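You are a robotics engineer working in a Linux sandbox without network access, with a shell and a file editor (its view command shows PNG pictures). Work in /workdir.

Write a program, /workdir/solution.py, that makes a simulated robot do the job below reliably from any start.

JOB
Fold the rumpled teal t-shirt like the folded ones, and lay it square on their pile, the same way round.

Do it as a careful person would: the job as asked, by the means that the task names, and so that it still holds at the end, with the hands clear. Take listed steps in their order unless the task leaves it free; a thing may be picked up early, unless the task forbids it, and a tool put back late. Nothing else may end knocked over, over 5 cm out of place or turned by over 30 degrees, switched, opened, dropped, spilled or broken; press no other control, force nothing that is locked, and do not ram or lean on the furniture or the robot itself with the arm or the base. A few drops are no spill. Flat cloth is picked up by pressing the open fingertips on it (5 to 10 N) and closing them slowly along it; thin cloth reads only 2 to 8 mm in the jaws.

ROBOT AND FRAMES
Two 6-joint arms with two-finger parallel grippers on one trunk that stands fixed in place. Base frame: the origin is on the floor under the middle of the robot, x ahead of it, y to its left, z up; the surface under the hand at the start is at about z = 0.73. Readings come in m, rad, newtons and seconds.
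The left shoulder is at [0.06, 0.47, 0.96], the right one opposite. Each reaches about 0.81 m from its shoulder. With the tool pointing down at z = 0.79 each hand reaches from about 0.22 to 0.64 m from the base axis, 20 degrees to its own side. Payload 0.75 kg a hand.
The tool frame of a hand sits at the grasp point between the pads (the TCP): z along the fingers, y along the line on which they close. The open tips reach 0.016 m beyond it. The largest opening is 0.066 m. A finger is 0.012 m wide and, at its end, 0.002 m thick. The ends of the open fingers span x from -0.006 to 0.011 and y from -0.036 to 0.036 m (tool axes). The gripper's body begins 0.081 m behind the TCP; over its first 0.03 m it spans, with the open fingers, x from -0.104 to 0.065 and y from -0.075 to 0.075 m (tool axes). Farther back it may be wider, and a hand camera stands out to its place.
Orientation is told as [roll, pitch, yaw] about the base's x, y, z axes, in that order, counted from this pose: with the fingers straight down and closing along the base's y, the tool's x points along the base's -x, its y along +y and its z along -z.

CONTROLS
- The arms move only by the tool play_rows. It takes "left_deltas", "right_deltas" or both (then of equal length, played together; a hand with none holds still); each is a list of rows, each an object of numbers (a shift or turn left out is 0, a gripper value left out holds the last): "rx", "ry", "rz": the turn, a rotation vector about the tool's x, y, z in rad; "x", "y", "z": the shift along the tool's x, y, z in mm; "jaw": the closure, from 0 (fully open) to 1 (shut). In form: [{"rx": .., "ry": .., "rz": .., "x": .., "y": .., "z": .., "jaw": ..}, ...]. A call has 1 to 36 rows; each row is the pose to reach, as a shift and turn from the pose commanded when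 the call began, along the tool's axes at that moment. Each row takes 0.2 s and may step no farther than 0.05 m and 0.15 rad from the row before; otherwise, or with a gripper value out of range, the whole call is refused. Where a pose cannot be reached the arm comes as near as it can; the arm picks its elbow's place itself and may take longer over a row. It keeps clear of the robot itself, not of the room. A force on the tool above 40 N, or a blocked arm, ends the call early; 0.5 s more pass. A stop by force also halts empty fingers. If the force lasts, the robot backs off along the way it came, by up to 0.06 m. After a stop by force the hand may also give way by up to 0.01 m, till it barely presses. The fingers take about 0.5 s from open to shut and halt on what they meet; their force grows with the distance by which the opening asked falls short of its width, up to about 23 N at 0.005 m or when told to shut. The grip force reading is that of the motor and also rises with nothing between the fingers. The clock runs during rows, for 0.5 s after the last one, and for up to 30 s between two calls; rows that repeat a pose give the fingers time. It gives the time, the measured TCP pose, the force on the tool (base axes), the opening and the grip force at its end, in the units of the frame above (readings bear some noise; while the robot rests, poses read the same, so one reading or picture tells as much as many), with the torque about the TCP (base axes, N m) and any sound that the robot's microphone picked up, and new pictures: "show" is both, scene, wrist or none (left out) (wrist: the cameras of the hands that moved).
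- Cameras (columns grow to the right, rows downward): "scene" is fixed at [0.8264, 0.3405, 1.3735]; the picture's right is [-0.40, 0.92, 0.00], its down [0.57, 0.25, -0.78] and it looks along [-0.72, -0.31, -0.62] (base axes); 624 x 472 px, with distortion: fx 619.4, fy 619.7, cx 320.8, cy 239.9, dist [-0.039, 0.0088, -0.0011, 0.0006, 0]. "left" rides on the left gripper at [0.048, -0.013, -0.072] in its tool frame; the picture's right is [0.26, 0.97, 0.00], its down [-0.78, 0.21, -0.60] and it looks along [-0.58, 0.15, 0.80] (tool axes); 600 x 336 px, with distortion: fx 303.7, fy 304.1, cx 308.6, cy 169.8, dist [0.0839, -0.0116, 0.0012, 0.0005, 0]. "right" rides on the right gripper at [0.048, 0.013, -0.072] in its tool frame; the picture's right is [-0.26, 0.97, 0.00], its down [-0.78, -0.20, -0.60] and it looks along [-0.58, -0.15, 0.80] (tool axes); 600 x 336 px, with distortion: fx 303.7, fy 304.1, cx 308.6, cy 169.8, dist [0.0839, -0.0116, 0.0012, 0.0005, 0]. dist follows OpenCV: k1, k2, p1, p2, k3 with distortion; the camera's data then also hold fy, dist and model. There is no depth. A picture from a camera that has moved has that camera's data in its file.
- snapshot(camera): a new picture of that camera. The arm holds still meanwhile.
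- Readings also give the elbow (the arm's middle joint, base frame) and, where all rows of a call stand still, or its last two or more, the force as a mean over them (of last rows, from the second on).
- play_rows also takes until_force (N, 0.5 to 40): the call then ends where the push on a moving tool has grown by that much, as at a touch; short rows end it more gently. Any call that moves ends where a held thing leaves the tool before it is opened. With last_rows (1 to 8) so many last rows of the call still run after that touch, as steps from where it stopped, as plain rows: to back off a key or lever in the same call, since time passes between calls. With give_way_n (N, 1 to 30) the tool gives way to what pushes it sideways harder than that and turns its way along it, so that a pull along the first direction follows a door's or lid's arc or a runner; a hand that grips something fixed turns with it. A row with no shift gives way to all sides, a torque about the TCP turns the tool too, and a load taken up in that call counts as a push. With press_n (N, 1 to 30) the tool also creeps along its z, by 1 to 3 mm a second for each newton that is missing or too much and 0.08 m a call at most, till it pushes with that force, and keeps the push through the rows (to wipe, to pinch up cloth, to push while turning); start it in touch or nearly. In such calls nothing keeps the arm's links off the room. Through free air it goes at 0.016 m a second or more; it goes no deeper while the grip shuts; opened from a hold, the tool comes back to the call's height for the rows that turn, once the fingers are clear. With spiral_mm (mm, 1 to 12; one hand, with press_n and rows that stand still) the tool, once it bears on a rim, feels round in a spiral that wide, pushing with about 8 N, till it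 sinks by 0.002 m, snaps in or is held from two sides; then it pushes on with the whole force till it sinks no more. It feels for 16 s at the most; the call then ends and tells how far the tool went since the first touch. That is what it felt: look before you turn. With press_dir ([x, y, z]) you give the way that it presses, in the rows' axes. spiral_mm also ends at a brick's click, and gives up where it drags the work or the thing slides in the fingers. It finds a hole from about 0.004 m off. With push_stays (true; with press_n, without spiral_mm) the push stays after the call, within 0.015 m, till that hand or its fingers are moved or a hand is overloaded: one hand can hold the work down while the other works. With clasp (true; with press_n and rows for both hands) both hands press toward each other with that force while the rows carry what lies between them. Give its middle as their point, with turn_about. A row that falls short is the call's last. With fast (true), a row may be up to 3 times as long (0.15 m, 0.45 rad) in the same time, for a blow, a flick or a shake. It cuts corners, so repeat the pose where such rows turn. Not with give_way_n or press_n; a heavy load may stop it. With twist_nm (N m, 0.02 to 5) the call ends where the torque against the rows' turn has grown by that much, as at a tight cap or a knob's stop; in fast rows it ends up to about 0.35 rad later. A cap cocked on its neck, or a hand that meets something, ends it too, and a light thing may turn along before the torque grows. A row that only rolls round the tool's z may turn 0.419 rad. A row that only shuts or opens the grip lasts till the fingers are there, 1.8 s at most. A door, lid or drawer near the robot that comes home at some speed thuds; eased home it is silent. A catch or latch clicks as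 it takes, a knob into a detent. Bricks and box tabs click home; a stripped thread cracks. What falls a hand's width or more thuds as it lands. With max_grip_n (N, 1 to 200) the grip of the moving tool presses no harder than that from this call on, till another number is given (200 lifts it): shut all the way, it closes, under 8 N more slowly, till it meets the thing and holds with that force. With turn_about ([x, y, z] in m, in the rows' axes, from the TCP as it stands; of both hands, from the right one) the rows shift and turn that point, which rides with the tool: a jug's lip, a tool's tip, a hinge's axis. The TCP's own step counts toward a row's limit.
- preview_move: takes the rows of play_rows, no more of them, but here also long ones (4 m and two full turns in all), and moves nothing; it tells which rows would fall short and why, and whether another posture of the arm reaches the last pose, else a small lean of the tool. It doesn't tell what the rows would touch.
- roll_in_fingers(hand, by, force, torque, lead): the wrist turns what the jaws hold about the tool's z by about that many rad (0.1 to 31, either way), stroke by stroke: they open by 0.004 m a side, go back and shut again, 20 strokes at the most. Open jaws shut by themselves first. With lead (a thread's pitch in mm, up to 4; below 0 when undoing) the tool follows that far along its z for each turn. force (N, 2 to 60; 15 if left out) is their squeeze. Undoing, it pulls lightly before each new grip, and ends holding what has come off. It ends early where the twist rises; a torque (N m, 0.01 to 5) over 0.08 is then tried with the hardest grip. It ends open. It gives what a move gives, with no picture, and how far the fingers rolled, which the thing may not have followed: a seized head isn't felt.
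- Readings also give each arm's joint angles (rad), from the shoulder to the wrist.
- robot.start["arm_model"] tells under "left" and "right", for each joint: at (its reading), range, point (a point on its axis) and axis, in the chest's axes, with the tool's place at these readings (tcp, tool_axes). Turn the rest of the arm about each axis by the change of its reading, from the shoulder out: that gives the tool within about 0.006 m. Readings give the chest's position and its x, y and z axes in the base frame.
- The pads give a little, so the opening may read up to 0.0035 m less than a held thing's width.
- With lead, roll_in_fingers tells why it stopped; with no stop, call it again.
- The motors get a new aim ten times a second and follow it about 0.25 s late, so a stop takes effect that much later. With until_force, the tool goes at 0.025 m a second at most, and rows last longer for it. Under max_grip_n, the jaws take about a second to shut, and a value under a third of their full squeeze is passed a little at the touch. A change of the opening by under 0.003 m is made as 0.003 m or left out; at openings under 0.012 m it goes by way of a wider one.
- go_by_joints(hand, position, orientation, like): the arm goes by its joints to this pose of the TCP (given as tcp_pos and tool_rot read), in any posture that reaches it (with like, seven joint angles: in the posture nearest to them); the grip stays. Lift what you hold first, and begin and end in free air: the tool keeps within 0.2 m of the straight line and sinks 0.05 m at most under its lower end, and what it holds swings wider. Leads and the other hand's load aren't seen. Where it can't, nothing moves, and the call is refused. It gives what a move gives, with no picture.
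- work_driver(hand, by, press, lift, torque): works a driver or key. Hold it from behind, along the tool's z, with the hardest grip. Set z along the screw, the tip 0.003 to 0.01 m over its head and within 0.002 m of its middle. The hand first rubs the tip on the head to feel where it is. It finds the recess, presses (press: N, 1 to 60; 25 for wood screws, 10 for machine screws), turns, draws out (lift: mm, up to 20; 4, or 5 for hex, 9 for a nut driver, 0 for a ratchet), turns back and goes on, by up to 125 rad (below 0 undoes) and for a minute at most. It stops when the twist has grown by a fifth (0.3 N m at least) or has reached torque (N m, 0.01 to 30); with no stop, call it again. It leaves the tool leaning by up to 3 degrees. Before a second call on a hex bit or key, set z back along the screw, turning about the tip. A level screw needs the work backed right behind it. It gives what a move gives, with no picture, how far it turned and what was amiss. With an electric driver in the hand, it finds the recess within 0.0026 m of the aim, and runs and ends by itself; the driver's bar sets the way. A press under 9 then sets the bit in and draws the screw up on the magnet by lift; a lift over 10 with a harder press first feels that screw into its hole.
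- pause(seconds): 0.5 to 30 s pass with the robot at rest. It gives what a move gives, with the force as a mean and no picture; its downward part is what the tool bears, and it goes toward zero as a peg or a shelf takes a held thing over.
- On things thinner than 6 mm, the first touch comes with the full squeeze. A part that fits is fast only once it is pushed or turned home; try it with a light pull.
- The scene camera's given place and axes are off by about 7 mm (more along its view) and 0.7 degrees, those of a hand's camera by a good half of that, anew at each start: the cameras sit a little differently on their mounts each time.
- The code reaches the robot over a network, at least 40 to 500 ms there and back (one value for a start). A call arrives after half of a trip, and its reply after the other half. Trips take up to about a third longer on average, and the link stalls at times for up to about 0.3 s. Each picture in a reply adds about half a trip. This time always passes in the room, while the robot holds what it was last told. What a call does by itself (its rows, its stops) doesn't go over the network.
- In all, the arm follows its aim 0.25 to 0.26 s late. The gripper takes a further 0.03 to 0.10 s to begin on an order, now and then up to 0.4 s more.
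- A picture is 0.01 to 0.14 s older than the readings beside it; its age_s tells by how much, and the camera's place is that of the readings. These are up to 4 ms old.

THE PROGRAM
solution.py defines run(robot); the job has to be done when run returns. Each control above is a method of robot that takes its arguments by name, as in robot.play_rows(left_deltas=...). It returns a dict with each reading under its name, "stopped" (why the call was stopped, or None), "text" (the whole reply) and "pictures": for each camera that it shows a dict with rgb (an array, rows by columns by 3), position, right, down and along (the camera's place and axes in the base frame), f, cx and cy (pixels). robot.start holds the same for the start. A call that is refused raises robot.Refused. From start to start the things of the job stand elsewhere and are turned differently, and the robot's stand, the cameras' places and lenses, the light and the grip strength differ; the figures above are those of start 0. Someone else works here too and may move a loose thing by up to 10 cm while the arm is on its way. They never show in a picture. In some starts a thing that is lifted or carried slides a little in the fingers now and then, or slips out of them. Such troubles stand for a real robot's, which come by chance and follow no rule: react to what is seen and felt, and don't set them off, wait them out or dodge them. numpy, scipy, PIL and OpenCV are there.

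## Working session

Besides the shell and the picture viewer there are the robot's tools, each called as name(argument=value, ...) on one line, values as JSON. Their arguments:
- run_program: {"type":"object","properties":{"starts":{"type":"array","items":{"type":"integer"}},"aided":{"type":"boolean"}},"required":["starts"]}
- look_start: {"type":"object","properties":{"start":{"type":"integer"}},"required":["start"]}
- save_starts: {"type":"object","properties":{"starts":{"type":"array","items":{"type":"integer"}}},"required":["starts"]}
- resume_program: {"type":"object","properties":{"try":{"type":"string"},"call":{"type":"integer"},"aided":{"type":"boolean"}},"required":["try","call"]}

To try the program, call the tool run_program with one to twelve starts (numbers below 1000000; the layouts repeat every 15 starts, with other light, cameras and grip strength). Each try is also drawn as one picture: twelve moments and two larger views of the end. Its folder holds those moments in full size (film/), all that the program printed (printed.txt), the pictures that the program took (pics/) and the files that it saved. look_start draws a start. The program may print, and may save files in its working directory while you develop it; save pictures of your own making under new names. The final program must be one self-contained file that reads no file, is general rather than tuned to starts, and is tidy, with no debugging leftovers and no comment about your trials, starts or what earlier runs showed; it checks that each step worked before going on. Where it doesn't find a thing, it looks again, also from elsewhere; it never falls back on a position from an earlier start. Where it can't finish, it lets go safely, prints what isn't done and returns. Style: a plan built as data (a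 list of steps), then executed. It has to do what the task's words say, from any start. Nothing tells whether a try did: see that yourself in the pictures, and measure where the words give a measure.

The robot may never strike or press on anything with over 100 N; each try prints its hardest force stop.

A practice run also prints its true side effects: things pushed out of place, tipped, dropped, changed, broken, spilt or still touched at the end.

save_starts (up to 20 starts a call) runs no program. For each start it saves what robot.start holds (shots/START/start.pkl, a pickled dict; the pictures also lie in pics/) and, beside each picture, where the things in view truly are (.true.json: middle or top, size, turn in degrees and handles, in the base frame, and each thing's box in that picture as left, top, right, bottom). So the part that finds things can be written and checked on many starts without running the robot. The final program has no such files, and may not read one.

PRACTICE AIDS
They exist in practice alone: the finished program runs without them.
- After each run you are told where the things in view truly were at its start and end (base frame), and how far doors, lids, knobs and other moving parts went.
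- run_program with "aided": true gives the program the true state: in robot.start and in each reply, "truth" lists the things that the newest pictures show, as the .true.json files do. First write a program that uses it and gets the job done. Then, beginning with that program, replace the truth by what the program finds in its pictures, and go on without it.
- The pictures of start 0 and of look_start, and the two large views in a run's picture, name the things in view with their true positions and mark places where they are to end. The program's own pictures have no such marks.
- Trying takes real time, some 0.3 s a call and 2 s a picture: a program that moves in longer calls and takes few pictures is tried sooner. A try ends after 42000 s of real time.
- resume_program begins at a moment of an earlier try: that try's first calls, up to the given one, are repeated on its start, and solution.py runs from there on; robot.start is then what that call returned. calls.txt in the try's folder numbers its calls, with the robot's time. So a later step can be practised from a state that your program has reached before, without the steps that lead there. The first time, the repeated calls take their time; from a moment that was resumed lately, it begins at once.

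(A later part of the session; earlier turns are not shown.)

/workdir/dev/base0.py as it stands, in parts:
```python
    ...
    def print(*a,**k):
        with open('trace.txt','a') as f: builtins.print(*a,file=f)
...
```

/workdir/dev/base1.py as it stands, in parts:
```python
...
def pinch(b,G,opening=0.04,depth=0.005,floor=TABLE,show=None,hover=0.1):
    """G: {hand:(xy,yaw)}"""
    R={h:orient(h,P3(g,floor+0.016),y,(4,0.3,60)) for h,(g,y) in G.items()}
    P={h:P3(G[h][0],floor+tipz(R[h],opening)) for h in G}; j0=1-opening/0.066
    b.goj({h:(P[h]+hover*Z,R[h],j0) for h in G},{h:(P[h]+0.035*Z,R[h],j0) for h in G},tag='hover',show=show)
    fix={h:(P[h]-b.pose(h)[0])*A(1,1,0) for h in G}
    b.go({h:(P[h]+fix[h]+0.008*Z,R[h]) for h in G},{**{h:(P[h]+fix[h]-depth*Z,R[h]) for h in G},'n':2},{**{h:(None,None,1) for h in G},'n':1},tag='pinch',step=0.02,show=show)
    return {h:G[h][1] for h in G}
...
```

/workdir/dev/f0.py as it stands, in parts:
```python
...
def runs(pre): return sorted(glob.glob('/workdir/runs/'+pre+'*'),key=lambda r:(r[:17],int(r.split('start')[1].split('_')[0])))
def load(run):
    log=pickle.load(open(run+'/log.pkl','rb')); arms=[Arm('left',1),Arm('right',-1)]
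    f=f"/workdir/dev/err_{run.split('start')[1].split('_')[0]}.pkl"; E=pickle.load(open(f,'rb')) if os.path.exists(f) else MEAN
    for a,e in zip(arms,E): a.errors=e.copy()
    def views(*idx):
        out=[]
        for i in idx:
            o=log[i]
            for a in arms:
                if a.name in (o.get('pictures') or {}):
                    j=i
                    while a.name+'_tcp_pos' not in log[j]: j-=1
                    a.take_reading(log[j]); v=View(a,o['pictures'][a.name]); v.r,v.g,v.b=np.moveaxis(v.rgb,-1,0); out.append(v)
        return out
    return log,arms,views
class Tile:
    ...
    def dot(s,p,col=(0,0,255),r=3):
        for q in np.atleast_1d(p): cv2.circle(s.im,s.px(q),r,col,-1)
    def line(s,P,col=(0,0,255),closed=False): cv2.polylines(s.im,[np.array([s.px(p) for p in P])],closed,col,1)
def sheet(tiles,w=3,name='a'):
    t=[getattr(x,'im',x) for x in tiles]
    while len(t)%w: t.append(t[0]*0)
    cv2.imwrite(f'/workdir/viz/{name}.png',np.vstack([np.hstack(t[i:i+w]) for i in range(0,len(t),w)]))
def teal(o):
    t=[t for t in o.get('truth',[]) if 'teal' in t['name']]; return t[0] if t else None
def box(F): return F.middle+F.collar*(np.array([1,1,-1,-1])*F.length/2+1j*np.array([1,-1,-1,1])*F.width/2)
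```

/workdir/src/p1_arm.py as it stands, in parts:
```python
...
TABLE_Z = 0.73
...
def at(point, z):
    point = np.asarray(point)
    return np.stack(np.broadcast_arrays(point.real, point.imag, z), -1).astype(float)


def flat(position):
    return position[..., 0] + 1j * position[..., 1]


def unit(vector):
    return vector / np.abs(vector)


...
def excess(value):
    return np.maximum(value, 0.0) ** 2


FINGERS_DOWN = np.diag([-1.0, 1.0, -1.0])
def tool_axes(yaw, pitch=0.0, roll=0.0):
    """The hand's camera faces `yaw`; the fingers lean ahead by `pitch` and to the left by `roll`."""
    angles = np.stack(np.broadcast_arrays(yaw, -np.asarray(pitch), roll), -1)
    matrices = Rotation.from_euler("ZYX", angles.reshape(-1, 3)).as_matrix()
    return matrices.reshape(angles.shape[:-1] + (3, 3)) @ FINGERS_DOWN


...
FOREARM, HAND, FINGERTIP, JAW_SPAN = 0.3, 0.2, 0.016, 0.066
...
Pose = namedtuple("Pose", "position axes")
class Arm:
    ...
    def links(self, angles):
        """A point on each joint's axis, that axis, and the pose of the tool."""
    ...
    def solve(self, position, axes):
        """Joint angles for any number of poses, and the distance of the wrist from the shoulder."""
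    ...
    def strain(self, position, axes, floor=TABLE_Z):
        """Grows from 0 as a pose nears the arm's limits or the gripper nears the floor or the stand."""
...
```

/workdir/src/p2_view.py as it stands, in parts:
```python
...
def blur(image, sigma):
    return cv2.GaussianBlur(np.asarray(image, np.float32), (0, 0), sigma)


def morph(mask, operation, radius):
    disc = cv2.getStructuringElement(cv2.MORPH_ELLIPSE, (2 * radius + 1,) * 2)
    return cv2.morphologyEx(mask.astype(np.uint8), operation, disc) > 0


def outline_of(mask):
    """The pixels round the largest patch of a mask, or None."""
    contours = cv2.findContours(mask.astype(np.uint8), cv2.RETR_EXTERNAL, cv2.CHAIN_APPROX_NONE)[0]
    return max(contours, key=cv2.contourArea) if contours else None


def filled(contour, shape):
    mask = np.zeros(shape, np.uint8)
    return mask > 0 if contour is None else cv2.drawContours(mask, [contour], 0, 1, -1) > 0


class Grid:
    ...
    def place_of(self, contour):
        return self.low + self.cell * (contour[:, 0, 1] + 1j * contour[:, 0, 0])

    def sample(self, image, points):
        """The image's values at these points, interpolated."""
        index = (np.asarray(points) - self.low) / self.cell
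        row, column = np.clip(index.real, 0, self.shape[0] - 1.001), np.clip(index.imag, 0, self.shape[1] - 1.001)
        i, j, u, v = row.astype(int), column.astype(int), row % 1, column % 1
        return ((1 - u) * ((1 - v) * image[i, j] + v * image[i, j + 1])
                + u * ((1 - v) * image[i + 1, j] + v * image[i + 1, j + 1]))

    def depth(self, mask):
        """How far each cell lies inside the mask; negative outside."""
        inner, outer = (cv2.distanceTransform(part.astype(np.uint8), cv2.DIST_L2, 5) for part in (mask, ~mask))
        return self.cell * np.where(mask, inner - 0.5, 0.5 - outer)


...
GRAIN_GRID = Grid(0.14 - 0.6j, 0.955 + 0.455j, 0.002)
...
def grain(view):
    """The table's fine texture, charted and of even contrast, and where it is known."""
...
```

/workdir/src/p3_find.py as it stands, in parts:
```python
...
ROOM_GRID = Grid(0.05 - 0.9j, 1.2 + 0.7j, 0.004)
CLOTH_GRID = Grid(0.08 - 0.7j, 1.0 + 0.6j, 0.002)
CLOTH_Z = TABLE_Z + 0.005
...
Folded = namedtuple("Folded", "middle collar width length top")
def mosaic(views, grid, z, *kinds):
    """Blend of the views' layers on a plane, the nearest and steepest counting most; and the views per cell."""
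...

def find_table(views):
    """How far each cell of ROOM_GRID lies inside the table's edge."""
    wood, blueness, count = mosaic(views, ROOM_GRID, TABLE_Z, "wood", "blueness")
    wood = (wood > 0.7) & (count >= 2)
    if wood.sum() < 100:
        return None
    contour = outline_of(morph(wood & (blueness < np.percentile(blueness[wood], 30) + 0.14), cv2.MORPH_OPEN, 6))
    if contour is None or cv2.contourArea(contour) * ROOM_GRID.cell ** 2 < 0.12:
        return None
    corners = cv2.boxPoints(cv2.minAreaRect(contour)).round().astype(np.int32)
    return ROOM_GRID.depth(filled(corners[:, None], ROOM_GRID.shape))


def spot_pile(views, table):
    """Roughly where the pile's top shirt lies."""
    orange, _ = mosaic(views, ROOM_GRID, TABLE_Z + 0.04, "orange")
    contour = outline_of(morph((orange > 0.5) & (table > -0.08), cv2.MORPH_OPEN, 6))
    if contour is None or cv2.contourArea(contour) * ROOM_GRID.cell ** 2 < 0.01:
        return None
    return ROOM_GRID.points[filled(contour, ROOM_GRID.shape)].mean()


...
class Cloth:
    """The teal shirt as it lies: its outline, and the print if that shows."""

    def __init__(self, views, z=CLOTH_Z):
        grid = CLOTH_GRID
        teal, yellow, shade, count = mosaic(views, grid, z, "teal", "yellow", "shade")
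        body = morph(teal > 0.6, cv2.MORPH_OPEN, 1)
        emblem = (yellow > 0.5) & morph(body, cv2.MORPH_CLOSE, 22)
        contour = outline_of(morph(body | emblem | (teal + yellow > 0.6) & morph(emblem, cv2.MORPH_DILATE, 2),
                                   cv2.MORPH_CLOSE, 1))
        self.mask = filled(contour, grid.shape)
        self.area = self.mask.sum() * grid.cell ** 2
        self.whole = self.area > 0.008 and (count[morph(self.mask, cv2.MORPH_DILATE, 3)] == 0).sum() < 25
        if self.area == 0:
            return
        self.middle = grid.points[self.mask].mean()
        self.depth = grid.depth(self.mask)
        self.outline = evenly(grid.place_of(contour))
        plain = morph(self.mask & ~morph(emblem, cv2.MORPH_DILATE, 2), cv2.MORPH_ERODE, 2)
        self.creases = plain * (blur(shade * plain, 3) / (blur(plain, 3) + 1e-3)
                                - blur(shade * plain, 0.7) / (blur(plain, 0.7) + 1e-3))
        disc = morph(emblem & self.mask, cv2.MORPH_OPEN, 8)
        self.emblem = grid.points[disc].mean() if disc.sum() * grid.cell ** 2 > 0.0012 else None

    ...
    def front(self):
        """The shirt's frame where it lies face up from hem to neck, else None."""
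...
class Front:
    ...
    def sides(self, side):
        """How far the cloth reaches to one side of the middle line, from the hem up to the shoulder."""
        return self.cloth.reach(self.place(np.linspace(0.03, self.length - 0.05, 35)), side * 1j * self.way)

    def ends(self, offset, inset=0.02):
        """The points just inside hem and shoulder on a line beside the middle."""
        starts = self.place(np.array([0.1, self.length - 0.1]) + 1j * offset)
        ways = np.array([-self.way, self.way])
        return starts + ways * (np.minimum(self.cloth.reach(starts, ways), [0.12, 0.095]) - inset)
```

```bash
cd /workdir; ls runs | tail -13; cat runs/011_start105/trace.txt | cut -c1-230
python - <<'E'
s=open('/workdir/dev/f0.py').read()
s=s.replace("""    for a,e in zip(arms,E): a.errors=e.copy()
""","""    for a,e in zip(arms,E): a.errors=e.copy()
    if os.path.exists(run+'/state.pkl'):
        S=pickle.load(open(run+'/state.pkl','rb'))
        for a,e,f in zip(arms,S['errors'],S['fingers']): a.errors=e; a.fingers=f
""")
s+='''def state(run): return pickle.load(open(run+'/state.pkl','rb'))
'''
open('/workdir/dev/f0.py','w').write(s)
E
cat > dev/f4.py <<'E'
exec(open('/workdir/dev/f0.py').read())
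T=[]
for r in runs('011'):
    log,arms,views=load(r); S=state(r); n=[i for i,o in enumerate(log) if o.get('pictures')][1:14]; V=views(*n)
    t=Tile(V,0.55-0.12j,0.62,0.73,400,r[-3:])
    t.line(ROOM_GRID.place_of(outline_of(S['table']>0)),closed=True)
    if S['pile']: t.line(box(Folded(*S['pile'])),(255,0,0),True)
    T.append(t)
    print(r[-3:],*[(a.errors*np.array([57.3]*6+[1000]*3+[57.3]*2+[1000]*3+[57.3]*3))[:9].round(1) for a in arms])
sheet(T,4)
E
python dev/f4.py
```

```text
010_start46
011_start105
011_start106
011_start107
011_start108
011_start109
011_start110
011_start111
011_start112
011_start113
011_start114
011_start115
011_start116
[1]  n=18 t=4.2 real=14 l:[0.3  0.27 1.15] e=[ 0.2 -0.8 -2.8] F=[5.1, -5.3, 4.6] w=0.0661 r:[ 0.3  -0.27  1.15] e=[-0.4 -0.7  0. ] F=[5.6, 4.7, 6.5] w=0.0661 right left
[2]  n=11 t=7.3 real=23 l:[0.53 0.24 1.05] e=[-1.8  1.   0.6] F=[-19.9, 1.7, -5.8] w=0.0661 r:[ 0.53 -0.24  1.05] e=[-1.8  0.8  1.1] F=[-21.0, -2.8, -5.7] w=0.0661 right left
[3]  n=9 t=10.0 real=32 l:[0.38 0.15 1.25] e=[ 7.2 -2.9 -9. ] F=[14.3, -6.8, 11.9] w=0.0661 r:[ 0.38 -0.15  1.25] e=[ 7.1 -4.1 -7. ] F=[13.9, 6.8, 11.2] w=0.0661 right left
[4]  n=5 t=11.8 real=41 l:[0.48 0.14 1.15] e=[0.2 2.1 1.6] F=[-16.3, 5.4, -8.7] w=0.0661 r:[ 0.48 -0.14  1.15] e=[-0.4 -2.5  3.2] F=[-17.4, -6.7, -10.1] w=0.0661 right left
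[5]  n=7 t=14.1 real=49 l:[0.28 0.29 1.2 ] e=[ 6.   1.3 -4. ] F=[9.6, -3.6, 4.8] w=0.0661 r:[ 0.28 -0.29  1.2 ] e=[ 6.3 -3.  -2. ] F=[8.8, 3.6, 5.6] w=0.0661 right left
[6]  n=5 t=15.9 real=56 l:[0.4 0.3 1.2] e=[-1.5  1.8  3.3] F=[-11.9, 1.0, -10.7] w=0.0661 r:[ 0.4 -0.3  1.2] e=[-4.2 -2.1  2.5] F=[-12.4, -0.7, -11.0] w=0.0661 right left
[7]  n=8 t=18.4 real=65 l:[0.41 0.13 0.98] e=[-0.5  2.4  2.5] F=[-14.5, 9.1, -1.3] w=0.0661 r:[ 0.41 -0.13  0.98] e=[ 1.5 -0.5  5. ] F=[-6.7, -4.9, 1.5] w=0.0661 right left
[8]  n=12 t=21.7 real=77 l:[0.5  0.2  0.98] e=[ 0.4  1.5 -8.5] F=[10.5, -11.3, 2.6] w=0.0661 r:[ 0.5  -0.2   0.98] e=[-0.1  2.2 -3.5] F=[8.9, 9.1, 3.7] w=0.0661 right left
[9]  n=15 t=25.7 real=90 l:[0.37 0.13 1.25] e=[ 0.7 -6.6 -8.2] F=[3.6, -10.7, 6.7] w=0.0661 r:[ 0.37 -0.13  1.25] e=[ 2.   2.5 -7.8] F=[6.2, 11.2, 8.1] w=0.0661 right left
[10]  n=10 t=28.5 real=101 l:[0.57 0.25 0.98] e=[ 0.6 -0.6  6.5] F=[-3.0, 1.6, 2.3] w=0.0661 r:[ 0.57 -0.25  0.98] e=[-1.6  2.2  5. ] F=[0.2, 0.5, 4.4] w=0.0661 right left
[11]  n=5 t=30.4 real=108 l:[0.54 0.13 0.98] e=[0.6 3.2 2.8] F=[-14.0, 11.3, -4.1] w=0.0661 r:[ 0.54 -0.13  0.98] e=[ 0.4 -1.6  0.7] F=[-15.2, -11.3, -4.6] w=0.0661 right left
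[12]  n=11 t=33.4 real=117 l:[0.29 0.22 1.15] e=[-1.9 -3.6 -2.6] F=[4.3, -8.9, 1.7] w=0.0661 r:[ 0.29 -0.22  1.15] e=[ 0.5  3.3 -1.5] F=[3.5, 9.8, 3.4] w=0.0661 right left
[13]  n=13 t=36.9 real=127 l:[0.54 0.29 0.98] e=[0.4 0.2 1.8] F=[-17.1, 5.1, -5.2] w=0.0661 r:[ 0.54 -0.29  0.98] e=[-1.1  2.3  2.8] F=[-20.4, -6.0, -5.0] w=0.0661 right left
[14]  n=28 t=65.1 real=270 l:[0.28 0.29 1.2 ] e=[ 4.386  0.636 -3.689] F=[9.5, -2.4, 4.9] w=0.0661 r:[ 0.28 -0.29  1.2 ] e=[ 5.097 -2.841 -1.829] F=[10.0, 3.0, 7.1] w=0.0661 right left
[15]  n=10 t=68.1 real=277 r:[ 0.627 -0.234  1.096] e=[-1.715 -2.348 -0.958] F=[-15.5, -5.8, -6.0] w=0.0661 right
[16]  n=10 t=70.9 real=284 r:[ 0.688 -0.473  1.078] e=[-3.862 -2.249 -5.101] F=[-19.2, 5.8, -5.9] w=0.0661 right
[17]  n=15 t=74.7 real=294 r:[ 0.554 -0.073  1.042] e=[-2.391 -2.936  4.48 ] F=[-9.2, -10.3, -4.2] w=0.0661 right
105 [-0.2  0.  -0.1  0.5  1.8 -2.4 -1.3  0.6 -1.7] [-0.   0.2 -0.3  0.2  2.1 -0.8  1.3 -0.6 -0.1]
106 [-0.3 -0.6  0.1  1.3 -0.3  2.8 -2.   1.4 -5. ] [-0.3  0.1  0.4  1.5 -1.3 -2.3  2.  -1.4  3.4]
107 [-0.1  0.7 -0.2  2.7  1.7 -1.  -2.3  0.8  0.9] [-0.5 -0.2 -0.5  4.1  1.3 -2.3  2.3 -0.8 -0.3]
108 [ 0.2  0.2  0.2 -1.2 -1.4 -1.1  1.8  0.3  1.9] [ 0.4 -0.1 -0.1 -2.6 -0.1  0.9 -1.8 -0.3 -2.1]
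109 [-0.2  0.3 -0.4  1.4 -0.5  0.8 -5.   3.4  0.1] [-1.   0.4 -0.2  4.2  0.5  2.6  5.  -3.4  5.3]
110 [-0.5 -0.   0.   2.6 -1.7  4.5 -3.2  1.3 -1.3] [-0.7  0.2 -0.6  3.3 -0.5  2.6  3.2 -1.3  1.6]
111 [-0.3 -0.2  0.2  0.1 -1.   0.8 -2.7  0.2 -1.2] [-0.7 -0.1  0.5  1.   1.6  1.4  2.7 -0.2  2.7]
112 [-0.6  0.1  0.2  1.6 -0.   1.2 -0.9 -0.  -0.1] [ 0.2 -0.   0.4 -0.5  0.6 -1.   0.9  0.   0.5]
113 [ 0.2  0.1  0.4 -0.5 -1.4  1.  -0.6  1.   1.4] [-0.5 -0.2  0.6  1.8 -1.3 -3.2  0.6 -1.   1.6]
114 [ 0.5  0.3 -0.6  0.4  2.9  2.1  3.4  0.9 -2.6] [ 0.8 -0.2 -0.  -0.4 -2.5  3.2 -3.4 -0.9 -1.8]
115 [-0.4  0.  -0.2  1.  -1.2  1.5 -3.5  1.  -2.7] [-0.7  0.4  0.3  2.  -0.   1.3  3.5 -1.   4.9]
116 [-0.8  0.  -0.4  1.8 -0.1  1.5 -2.6  0.7 -2.2] [-0.2  0.4 -0.1  0.   1.4 -3.8  2.6 -0.7  2.8]
```

View /workdir/viz/a.png

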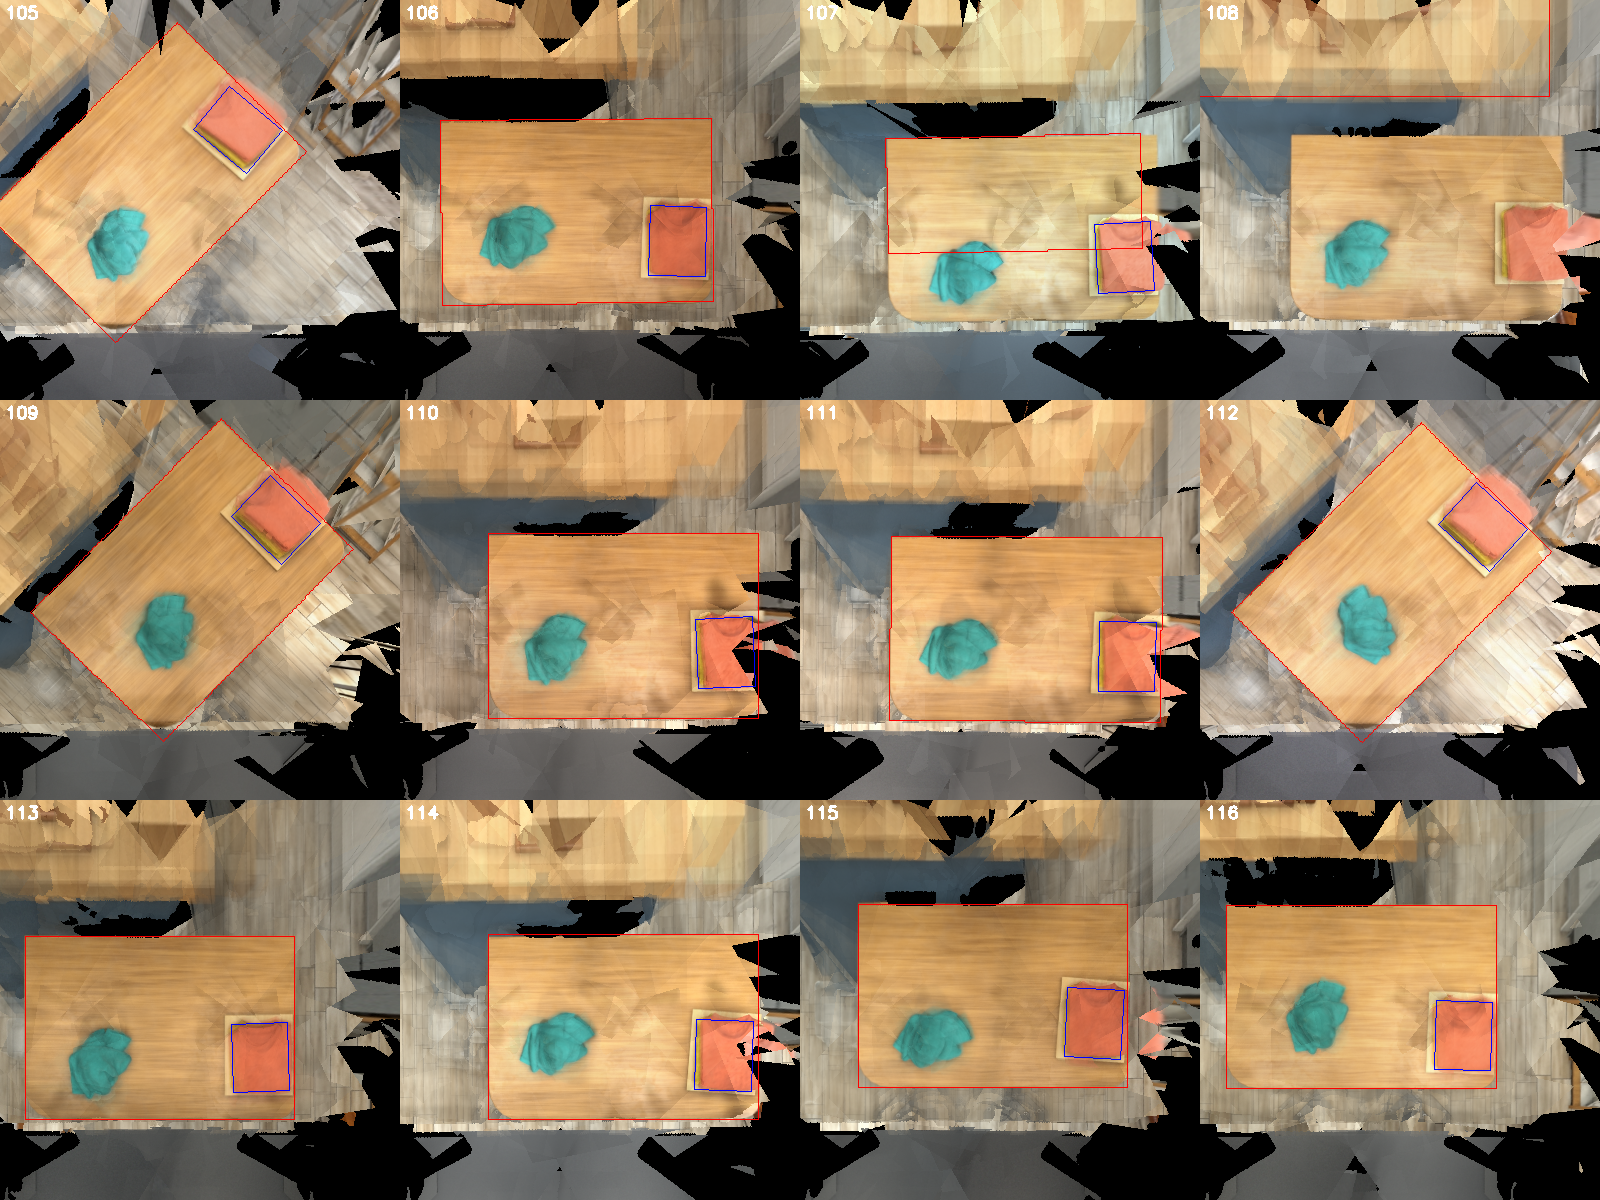

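```bash
cd /workdir; python - <<'E'
s=open('src/p3_find.py').read()
a=s.index('def find_table'); b=s.index('def spot_pile')
s=s[:a]+'''def find_table(views):
    """How far each cell of ROOM_GRID lies inside the table's edge.

    The table is where the views' grain agrees, and the wood of the same colour that adjoins it.
    """
    textures = np.array([grain(view)[0] for view in views])
    pairs = np.abs(textures).sum(0) ** 2 - (textures ** 2).sum(0)
    agreement = blur(textures.sum(0) ** 2 - (textures ** 2).sum(0), 6) / (blur(pairs, 6) + 1)
    sure = morph(GRAIN_GRID.sample(np.pad(agreement[2:-2, 2:-2], 2), ROOM_GRID.points) > 0.65, cv2.MORPH_OPEN, 6)
    sure = filled(outline_of(morph(sure, cv2.MORPH_ERODE, 3)), ROOM_GRID.shape)
    if sure.sum() * ROOM_GRID.cell ** 2 < 0.06:
        return None
    wood, blueness, count = mosaic(views, ROOM_GRID, TABLE_Z, "wood", "blueness")
    alike = (wood > 0.7) & (count >= 2) & (blueness < np.median(blueness[sure & (wood > 0.7)]) + 0.11)
    _, patches = cv2.connectedComponents(morph(alike | sure, cv2.MORPH_OPEN, 6).astype(np.uint8))
    table = patches == np.bincount(patches[sure]).argmax()
    return ROOM_GRID.depth(filled(cv2.convexHull(outline_of(table)), ROOM_GRID.shape))


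'''+s[b:]
open('src/p3_find.py','w').write(s)
E
cat > dev/f4.py <<'E'
exec(open('/workdir/dev/f0.py').read())
T=[]
for r in runs('011'):
    log,arms,views=load(r); S=state(r); n=[i for i,o in enumerate(log) if o.get('pictures')][1:14]; V=views(*n)
    t=Tile(V,0.55-0.12j,0.62,0.73,400,r[-3:]); t0=time.time()
    table=find_table(V); S['table']=table; pickle.dump(S,open(r+'/state.pkl','wb'))
    t.line(ROOM_GRID.place_of(outline_of(table>0)),closed=True)
    textures = np.array([grain(view)[0] for view in V])
    pairs = np.abs(textures).sum(0) ** 2 - (textures ** 2).sum(0)
    agreement = blur(textures.sum(0) ** 2 - (textures ** 2).sum(0), 6) / (blur(pairs, 6) + 1)
    for c in cv2.findContours((agreement>0.65).astype(np.uint8),cv2.RETR_LIST,cv2.CHAIN_APPROX_NONE)[0]: t.line(GRAIN_GRID.place_of(c),(0,255,0))
    p=spot_pile(V,table); t.dot(p,(255,0,0)); print(r[-3:],p,S['pile'] and S['pile'][0],time.time()-t0)
    T.append(t)
sheet(T,4)
E
python dev/f4.py
```

```text
105 (0.7651701841041767-0.24231701841041697j) (0.7656034538556259-0.24029316869792972j) 1.2545630931854248
106 (0.42407436021245803-0.35714920328343747j) (0.42078143141551105-0.3623976650638793j) 1.1368582248687744
107 (0.3979629941127-0.48145332211942765j) (0.3697934779836546-0.5068607958022538j) 1.1007194519042969
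108 (0.4065691621219636-0.5181199801685669j) None 1.1352787017822266
109 (0.7979512619669284-0.36074151436031276j) (0.7963335525187646-0.35684930540069354j) 1.1924939155578613
110 (0.3873118881118883-0.48570349650349615j) (0.3848322536216005-0.5109688927438428j) 1.1736156940460205
111 (0.3750226244343894-0.5010610859728504j) (0.37229760240337223-0.5161550964529591j) 1.1187732219696045
112 (0.7755292035398237-0.3801929203539818j) (0.7748597145038643-0.3784109980334124j) 1.1508607864379883
113 (0.3680370537731588-0.3095002259376407j) (0.37028196196466223-0.3091794457910482j) 1.1331965923309326
114 (0.3740465928945838-0.4902504368083865j) (0.37766978373531956-0.5062867747645771j) 1.1157164573669434
115 (0.47429094154395396-0.4134707719767956j) (0.4760253216273789-0.41331766892058835j) 1.129685640335083
116 (0.4441254462009183-0.31040693523712337j) (0.4373977307875556-0.3189261041789586j) 1.1591920852661133
```

View /workdir/viz/a.png

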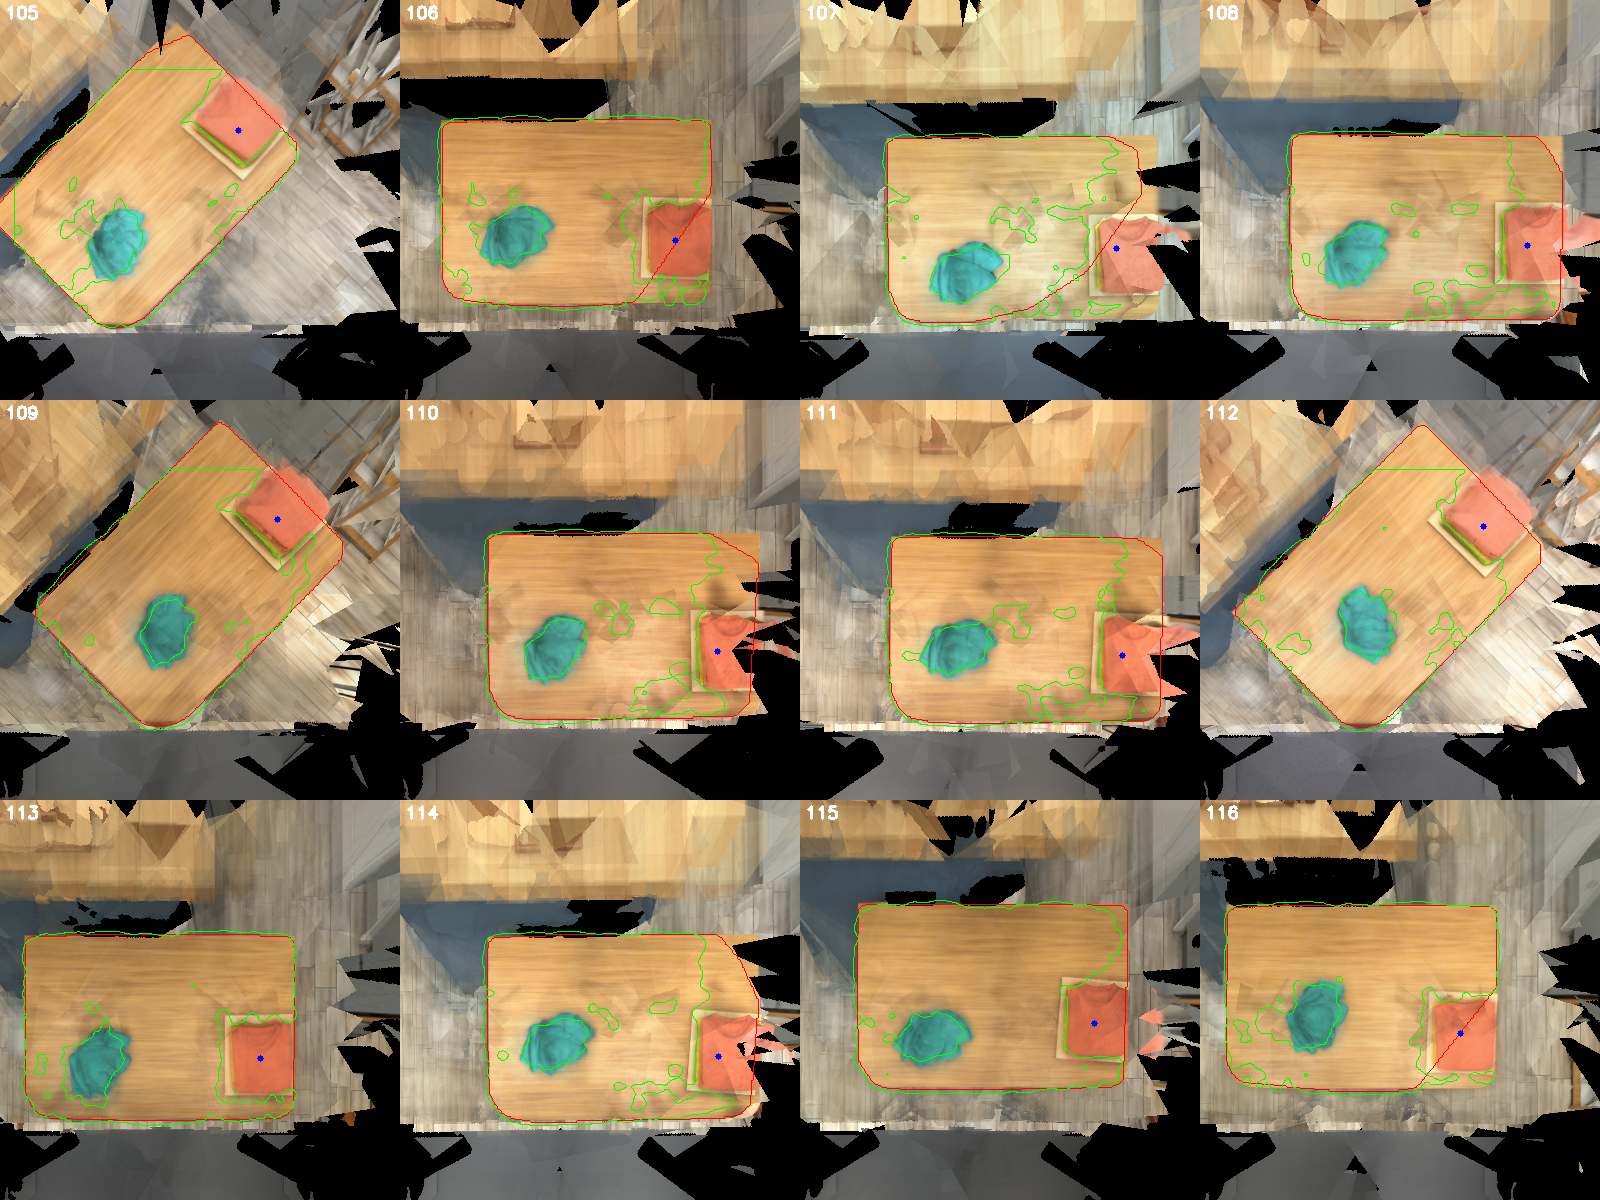

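```bash
cd /workdir; python - <<'E'
s=open('src/p3_find.py').read()
s=s.replace('''    table = patches == np.bincount(patches[sure]).argmax()
    return ROOM_GRID.depth(filled(cv2.convexHull(outline_of(table)), ROOM_GRID.shape))
''','''    hull = cv2.convexHull(outline_of(patches == np.bincount(patches[sure]).argmax()))
    box = filled(cv2.boxPoints(cv2.minAreaRect(hull)).round().astype(np.int32)[:, None], ROOM_GRID.shape)
    return ROOM_GRID.depth(filled(hull, ROOM_GRID.shape) | morph(box, cv2.MORPH_OPEN, 28))
''')
s=s.replace('''    def __init__(self, views, z=CLOTH_Z):
        grid = CLOTH_GRID
''','''    def __init__(self, views, z=CLOTH_Z, share=0.6):
        grid = CLOTH_GRID
''').replace("body = morph(teal > 0.6,","body = morph(teal > share,").replace("(teal + yellow > 0.6)","(teal + yellow > share)")
open('src/p3_find.py','w').write(s)
E
cat >> src/p4_plan.py <<'E'


# Fingertips with cloth between them: their middle and height, the line from the right hand to the left,
# how far apart they are, and how far the fingers had best lean ahead, square to that line.
Hold = namedtuple("Hold", "middle z line span lean", defaults=(0.0, 0.0))


def tip_of(arm, hold):
    return at(hold.middle + arm.side * hold.line * hold.span / 2, hold.z)


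def pinches(first, second):
    """The two ways of taking a pair of points, one with each hand."""
    return [Hold((first + second) / 2, TABLE_Z, sign * unit(first - second), np.abs(first - second)) for sign in (1, -1)]


class Leans:
    """Attitudes that a hand may take on a line of cloth; it can pinch in those with level fingertips."""

    def __init__(self, yaws, pitches, rolls):
        yaw, pitch, self.roll = (part.ravel() for part in np.meshgrid(yaws, pitches, rolls))
        self.axes = tool_axes(yaw, pitch, self.roll)
        self.level = np.flatnonzero((np.abs(self.roll) < 0.01) & (np.abs(pitch) < 0.65) & (np.abs(yaw) < 0.35))
        self.awkward = (6 * yaw ** 2 + pitch ** 2)[self.level]
        self.twist = 6 * (1 - self.axes[self.level, 0] @ self.axes[:, 0].T)


ROUGH = Leans([0.0], np.linspace(-0.6, 0.6, 5), np.linspace(-1.5, 1.5, 9))
FINE = Leans(np.linspace(-0.9, 0.9, 13), np.linspace(-0.9, 0.9, 13), np.linspace(-1.5, 1.5, 21))


def route(arm, holds, leans, floor=TABLE_Z):
    """How hard it is to pinch at the first hold and go through the others, and the hand's axes at each.

    The fields of the holds may be arrays, to weigh many moves at once.
    """
    totals, attitudes = [], []
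    for facing in (1, -1):
        total, chosen = 0, []
        for hold in holds:
            axes = (tool_axes(np.angle(facing * hold.line)) @ FINGERS_DOWN)[..., None, :, :] @ leans.axes
            if not chosen:
                axes = axes[..., leans.level, :, :]
            cost = 3 * arm.strain(tip_of(arm, hold)[..., None, :] - FINGERTIP * axes[..., 2], axes, floor)
            if chosen:
                cost = (cost + 0.25 * (facing * leans.roll + np.asarray(hold.lean)[..., None]) ** 2)[..., None, :] + leans.twist
                axes = np.take_along_axis(axes, cost.argmin(-1)[..., None, None], -3)
                total = total + cost.min(-1)
            else:
                total = cost + leans.awkward
            chosen.append(axes)
        totals.append(total)
        attitudes.append(np.stack(chosen, -3))
    totals, attitudes = np.concatenate(totals, -1), np.concatenate(attitudes, -4)
    return totals.min(-1), np.take_along_axis(attitudes, totals.argmin(-1)[..., None, None, None], -4)[..., 0, :, :, :]


def effort(arms, holds):
    """A rough measure of how hard these moves are; the hands should not cross."""
    return sum(route(arm, holds, ROUGH)[0] for arm in arms) + (len(arms) > 1) * excess((-holds[0].line.imag - 0.2) / 0.15)


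def gap(poses):
    """The least distance between the middle lines of the two arms."""
    lines = []
    for arm, pose in poses.items():
        joints = arm.links(arm.solve(*pose)[0])[0]
        lines.append(np.r_[np.linspace(joints[2], joints[4], 7), np.linspace(joints[4], pose.position, 5)])
    return np.linalg.norm(lines[0][:, None] - lines[1], axis=-1).min() if len(lines) > 1 else np.inf


Move = namedtuple("Move", "cost holds poses")


def plan_move(arms, holds, floor=TABLE_Z):
    """The poses of the hands at each hold."""
    cost, poses = 0, [{} for _ in holds]
    for arm in arms:
        own, attitudes = route(arm, holds, FINE, floor)
        for hold, axes, stop in zip(holds, attitudes, poses):
            stop[arm] = Pose(tip_of(arm, hold) - FINGERTIP * axes[:, 2], axes)
        angles = np.array([arm.solve(*stop[arm])[0] for stop in poses])
        cost += own + excess(np.abs(np.diff(angles, axis=0)) - 1.5).sum()
    return Move(cost + sum(excess((0.17 - gap(stop)) / 0.02) for stop in poses), holds, poses)


def swing_between(first, last):
    """The angle from one line of the hands to another, the way round that does not cross the arms."""
    return np.angle(last / 1j) - np.angle(first / 1j)


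def lifting(pinch, hang, swing):
    """Holds that take the cloth up from the table and round to where it hangs."""
    count = max(3, int(np.ceil(abs(swing) / 0.45)))
    return [Hold(pinch.middle + share * (hang.middle - pinch.middle), pinch.z + rise * (hang.z - pinch.z),
                 pinch.line * np.exp(1j * share * swing), pinch.span + share * (hang.span - pinch.span), share * hang.lean)
            for share, rise in [(0.0, 0.06 / (hang.z - pinch.z))] + [(k / count, np.sqrt(k / count)) for k in range(1, count)]]


# How cloth is laid down by dragging it: the span of the hands; their way, as distance still to go and
# height; and the outline that the cloth will have, as distance behind the hands + i * place along their line.
Drape = namedtuple("Drape", "span way outline")


def drape_holds(drape, middle, line, trail):
    return [Hold(middle - 1j * line * trail * behind, TABLE_Z + height, line, drape.span, 0.5 * trail)
            for behind, height in drape.way]


def plan_drape(arms, room, pinch, drape, trail, afterwards):
    """The best place to lay down what is taken at the pinch, or None.

    The cloth comes to lie ahead of the hands' line if `trail` is 1 and behind it if -1. `afterwards` tells how
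    hard the next step would be, given a function that places points of the drape's outline on the table.
    """
    middles = ROOM_GRID.points[::4, ::4][room[::4, ::4] > 0]
    middles, lines = (part.ravel() for part in np.meshgrid(middles, 1j * np.exp(1j * np.radians(np.arange(-96, 97, 6)))))

    def place(local):
        return middles + lines * (local.imag - 1j * trail * local.real)

    margin = ROOM_GRID.sample(room, place(drape.outline[:, None]))
    cost = (excess((0.015 - margin) / 0.012) + 0.15 * excess(1 - margin / 0.06)).sum(0)
    cost += 0.3 * swing_between(pinch.line, lines) ** 2
    stretch = sum(excess((np.linalg.norm(tip_of(arm, hold) - arm.shoulder, axis=-1) - 0.72) / 0.03)
                  for hold in drape_holds(drape, middles, lines, trail) for arm in arms)
    best = np.argsort(cost + stretch)[:1600]
    best = np.r_[best[:100], best[100::3]]
    middles, lines, cost = middles[best], lines[best], cost[best]
    cost = cost + afterwards(place)
    first = pinch._replace(middle=pinch.middle + 0 * middles, line=pinch.line + 0 * lines)
    rough = cost + effort(arms, [first] + drape_holds(drape, middles, lines, trail))
    moves = []
    for k in np.argsort(rough)[:3]:
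        holds = drape_holds(drape, middles[k], lines[k], trail)
        move = plan_move(arms, [pinch] + lifting(pinch, holds[0], swing_between(pinch.line, lines[k])) + holds)
        moves.append(move._replace(cost=move.cost + cost[k]))
    return min(moves, key=lambda move: move.cost)
E
cat > dev/f5.py <<'E'
exec(open('/workdir/dev/f0.py').read())
T=[]
for r in runs('011'):
    log,arms,views=load(r); S=state(r); n=[i for i,o in enumerate(log) if o.get('pictures')][1:14]; V=views(*n)
    S['table']=find_table(V)
    if not S['pile']: S['pile']=(0.409-0.518j,1+0j,0.175,0.215,0.783)
    pickle.dump(S,open(r+'/state.pkl','wb'))
    V=views(4,5,6); tr=teal(log[0]); oc=np.array(tr['own_corners']); oc=flat(oc)
    c=Cloth(V,share=0.9); t=Tile(V,c.middle,0.2,0.735,400,r[-3:]); t.line(c.outline); t.dot(oc[2:],(255,0,0)); t.line(Cloth(V).outline,(255,255,255))
    L=c.outline; D=abs(L[:,None]-L); i,j=np.unravel_index(D.argmax(),D.shape); t.dot(L[[i,j]],(0,255,0))
    u=unit(oc[2]-oc[3]); m=complex(*tr['centre'][:2]); t.dot([m+u*(0.101+0.003j),m+u*(-0.092-0.029j)],(0,255,255))
    print(r[-3:],c.whole,c.area,D.max())
    T.append(t)
sheet(T,4)
E
python dev/f5.py
```

```text
105 True 0.027687999999999997 0.24028131818917695
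106 True 0.027903999999999998 0.23977731573934868
107 True 0.027676 0.24052745015321544
108 True 0.028027999999999997 0.2420741446637943
109 True 0.027832 0.24210699934003466
110 True 0.02754 0.23853312090197953
111 True 0.027639999999999998 0.2391108486447383
112 True 0.027399999999999997 0.2414497922122898
113 True 0.027927999999999998 0.23996811535263385
114 True 0.027715999999999998 0.2394832762602299
115 True 0.028036 0.2397207892847722
116 True 0.027996 0.24114630080003793
```

View /workdir/viz/a.png

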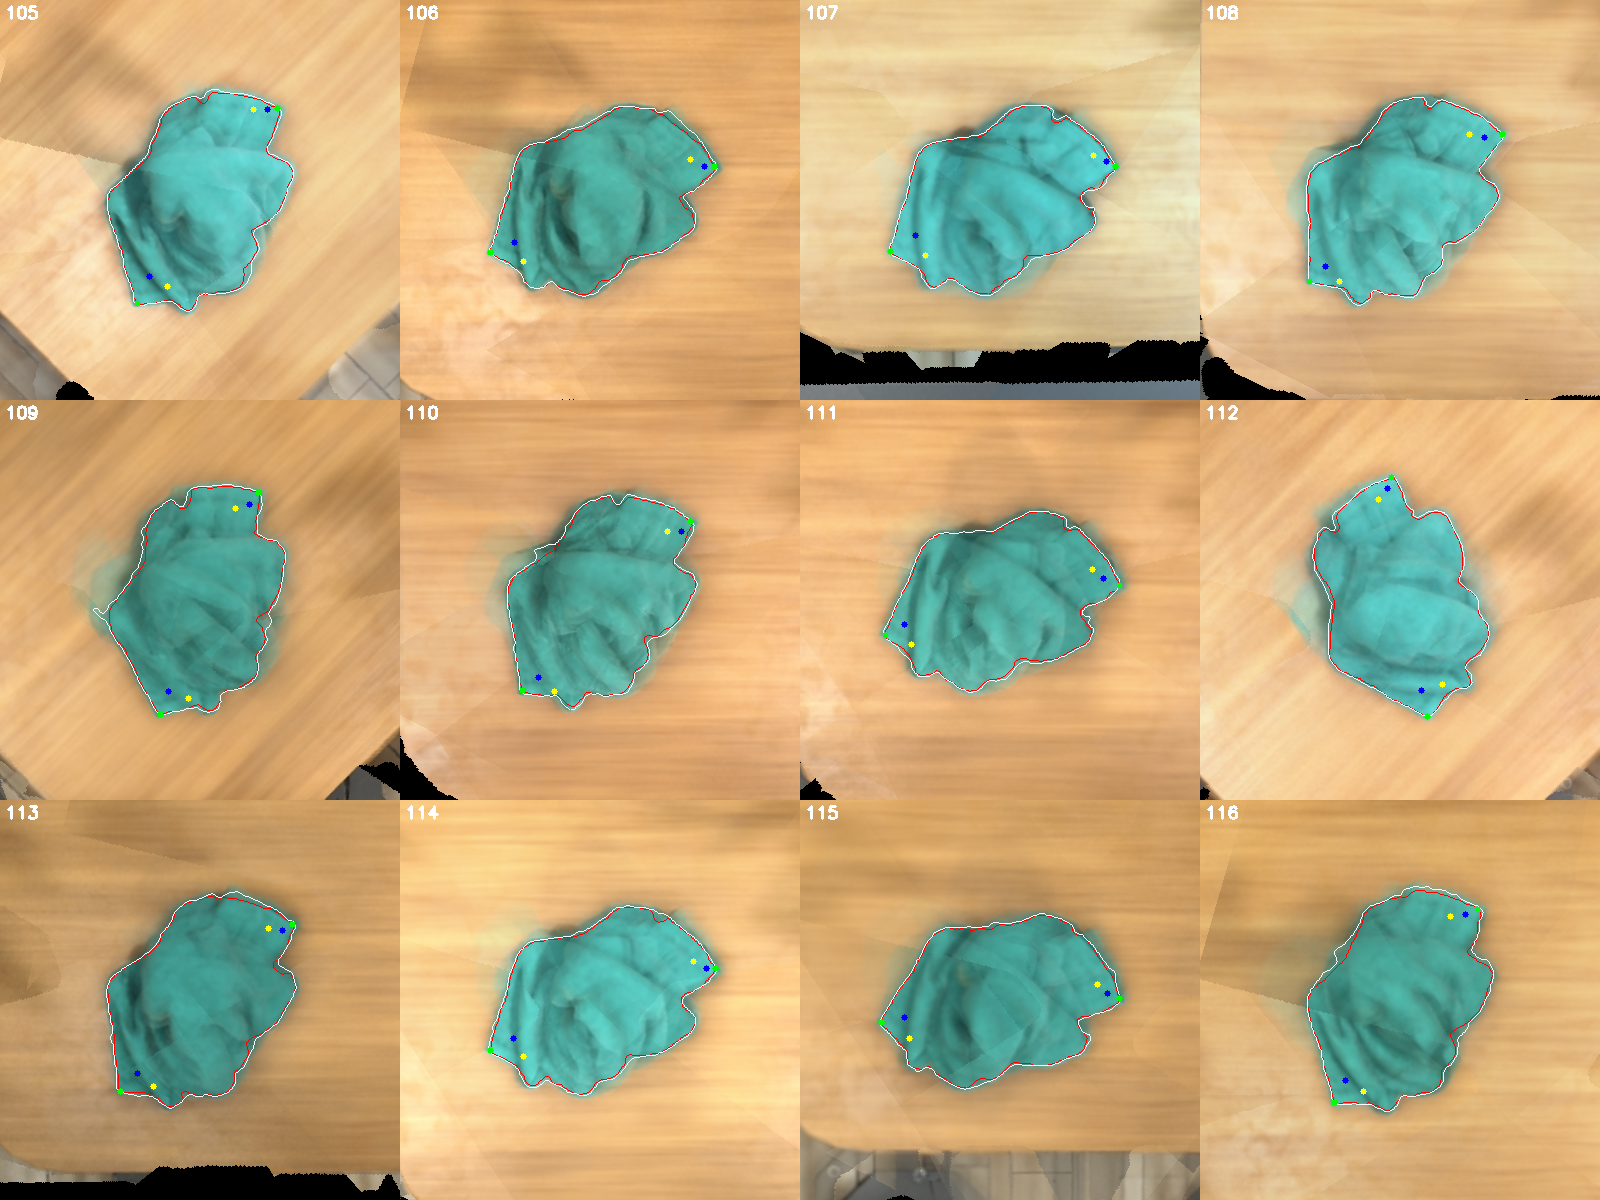

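```bash
cd /workdir; cat dev/f3.py; python - <<'E'
s=open('src/p3_find.py').read()
s=s.replace(", share=0.6):","):").replace("teal > share","teal > 0.7").replace("yellow > share","yellow > 0.7")
open('src/p3_find.py','w').write(s)
E
cat > dev/f6.py <<'E'
exec(open('/workdir/dev/f0.py').read())
for r in runs('009'):
    log,arms,views=load(r); idx=[i for i,o in enumerate(log) if o.get('tag')=='view']
    c=Cloth(views(idx[0])); f=c.front()
    if f: print(r[-3:],round(f.length,3),round(f.hem_width,3),abs(f.hem_span[0]-f.hem),'\n',f.sides(1)[::2],'\n',f.sides(-1)[::2], [abs(np.diff(f.ends(s*0.091))) for s in (1,-1)])
E
python dev/f6.py
```

```text
exec(open('f0.py').read())
tiles=[]
for r in runs('009'):
    log,arms,views=load(r)
    for i in [i for i,o in enumerate(log) if o['tag']=='view'][:2]:
            V=views(i); C=Cloth(V); a=Tile(V,C.middle,0.3,n=450,label=f"{r[14:]} {i}"); F=C.front()
            if F:
                a.dot([F.neck,F.hem,C.emblem]); a.dot(F.hem_span,(255,0,0)); a.dot(F.ends(-0.091),(0,255,255)); a.text(f"{F.length:.3f} {F.hem_width:.3f} {abs(F.neck-C.emblem):.3f}",1)
            tiles.append(a)
sheet(tiles,4)
rt1 0.429 0.22 0.07800000000000001 
 [0.141 0.141 0.142 0.142 0.144 0.143 0.143 0.141 0.142 0.14  0.139 0.139 0.146 0.147 0.127 0.12  0.112 0.106] 
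 [0.077 0.08  0.082 0.086 0.165 0.165 0.165 0.164 0.163 0.163 0.161 0.16  0.206 0.203 0.188 0.169 0.152 0.135] [array([0.373]), array([0.274])]
t16 0.439 0.208 0.06299999999999999 
 [0.148 0.141 0.137 0.138 0.138 0.139 0.139 0.14  0.138 0.134 0.135 0.155 0.156 0.158 0.12  0.112 0.105 0.095] 
 [0.062 0.065 0.066 0.064 0.161 0.161 0.163 0.162 0.16  0.157 0.158 0.154 0.187 0.207 0.212 0.197 0.179 0.156] [array([0.364]), array([0.286])]
t31 0.437 0.18 0.0545 
 [0.127 0.126 0.131 0.134 0.138 0.139 0.141 0.142 0.146 0.151 0.169 0.17  0.182 0.167 0.149 0.139 0.12  0.102] 
 [0.053 0.055 0.056 0.057 0.056 0.083 0.175 0.176 0.173 0.171 0.167 0.167 0.186 0.189 0.168 0.15  0.127 0.111] [array([0.365]), array([0.274])]
t46 0.415 0.21 0.0595 
 [0.151 0.15  0.151 0.153 0.153 0.153 0.153 0.154 0.153 0.158 0.16  0.201 0.209 0.218 0.226 0.212 0.159 0.131] 
 [0.058 0.061 0.061 0.058 0.057 0.063 0.154 0.152 0.151 0.152 0.148 0.174 0.192 0.204 0.201 0.15  0.146 0.13 ] [array([0.356]), array([0.258])]
t61 0.428 0.18 0.055999999999999994 
 [0.129 0.122 0.113 0.114 0.119 0.122 0.126 0.127 0.13  0.131 0.133 0.136 0.143 0.149 0.156 0.159 0.16  0.125] 
 [0.054 0.057 0.06  0.061 0.063 0.078 0.165 0.163 0.16  0.155 0.154 0.15  0.145 0.183 0.187 0.201 0.17  0.147] [array([0.357]), array([0.28])]
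t76 0.428 0.205 0.0615 
 [0.145 0.14  0.139 0.137 0.135 0.136 0.132 0.13  0.128 0.126 0.126 0.148 0.145 0.132 0.12  0.115 0.11  0.1  ] 
 [0.059 0.064 0.067 0.068 0.068 0.076 0.161 0.161 0.159 0.157 0.154 0.156 0.165 0.174 0.18  0.19  0.194 0.164] [array([0.354]), array([0.272])]
```

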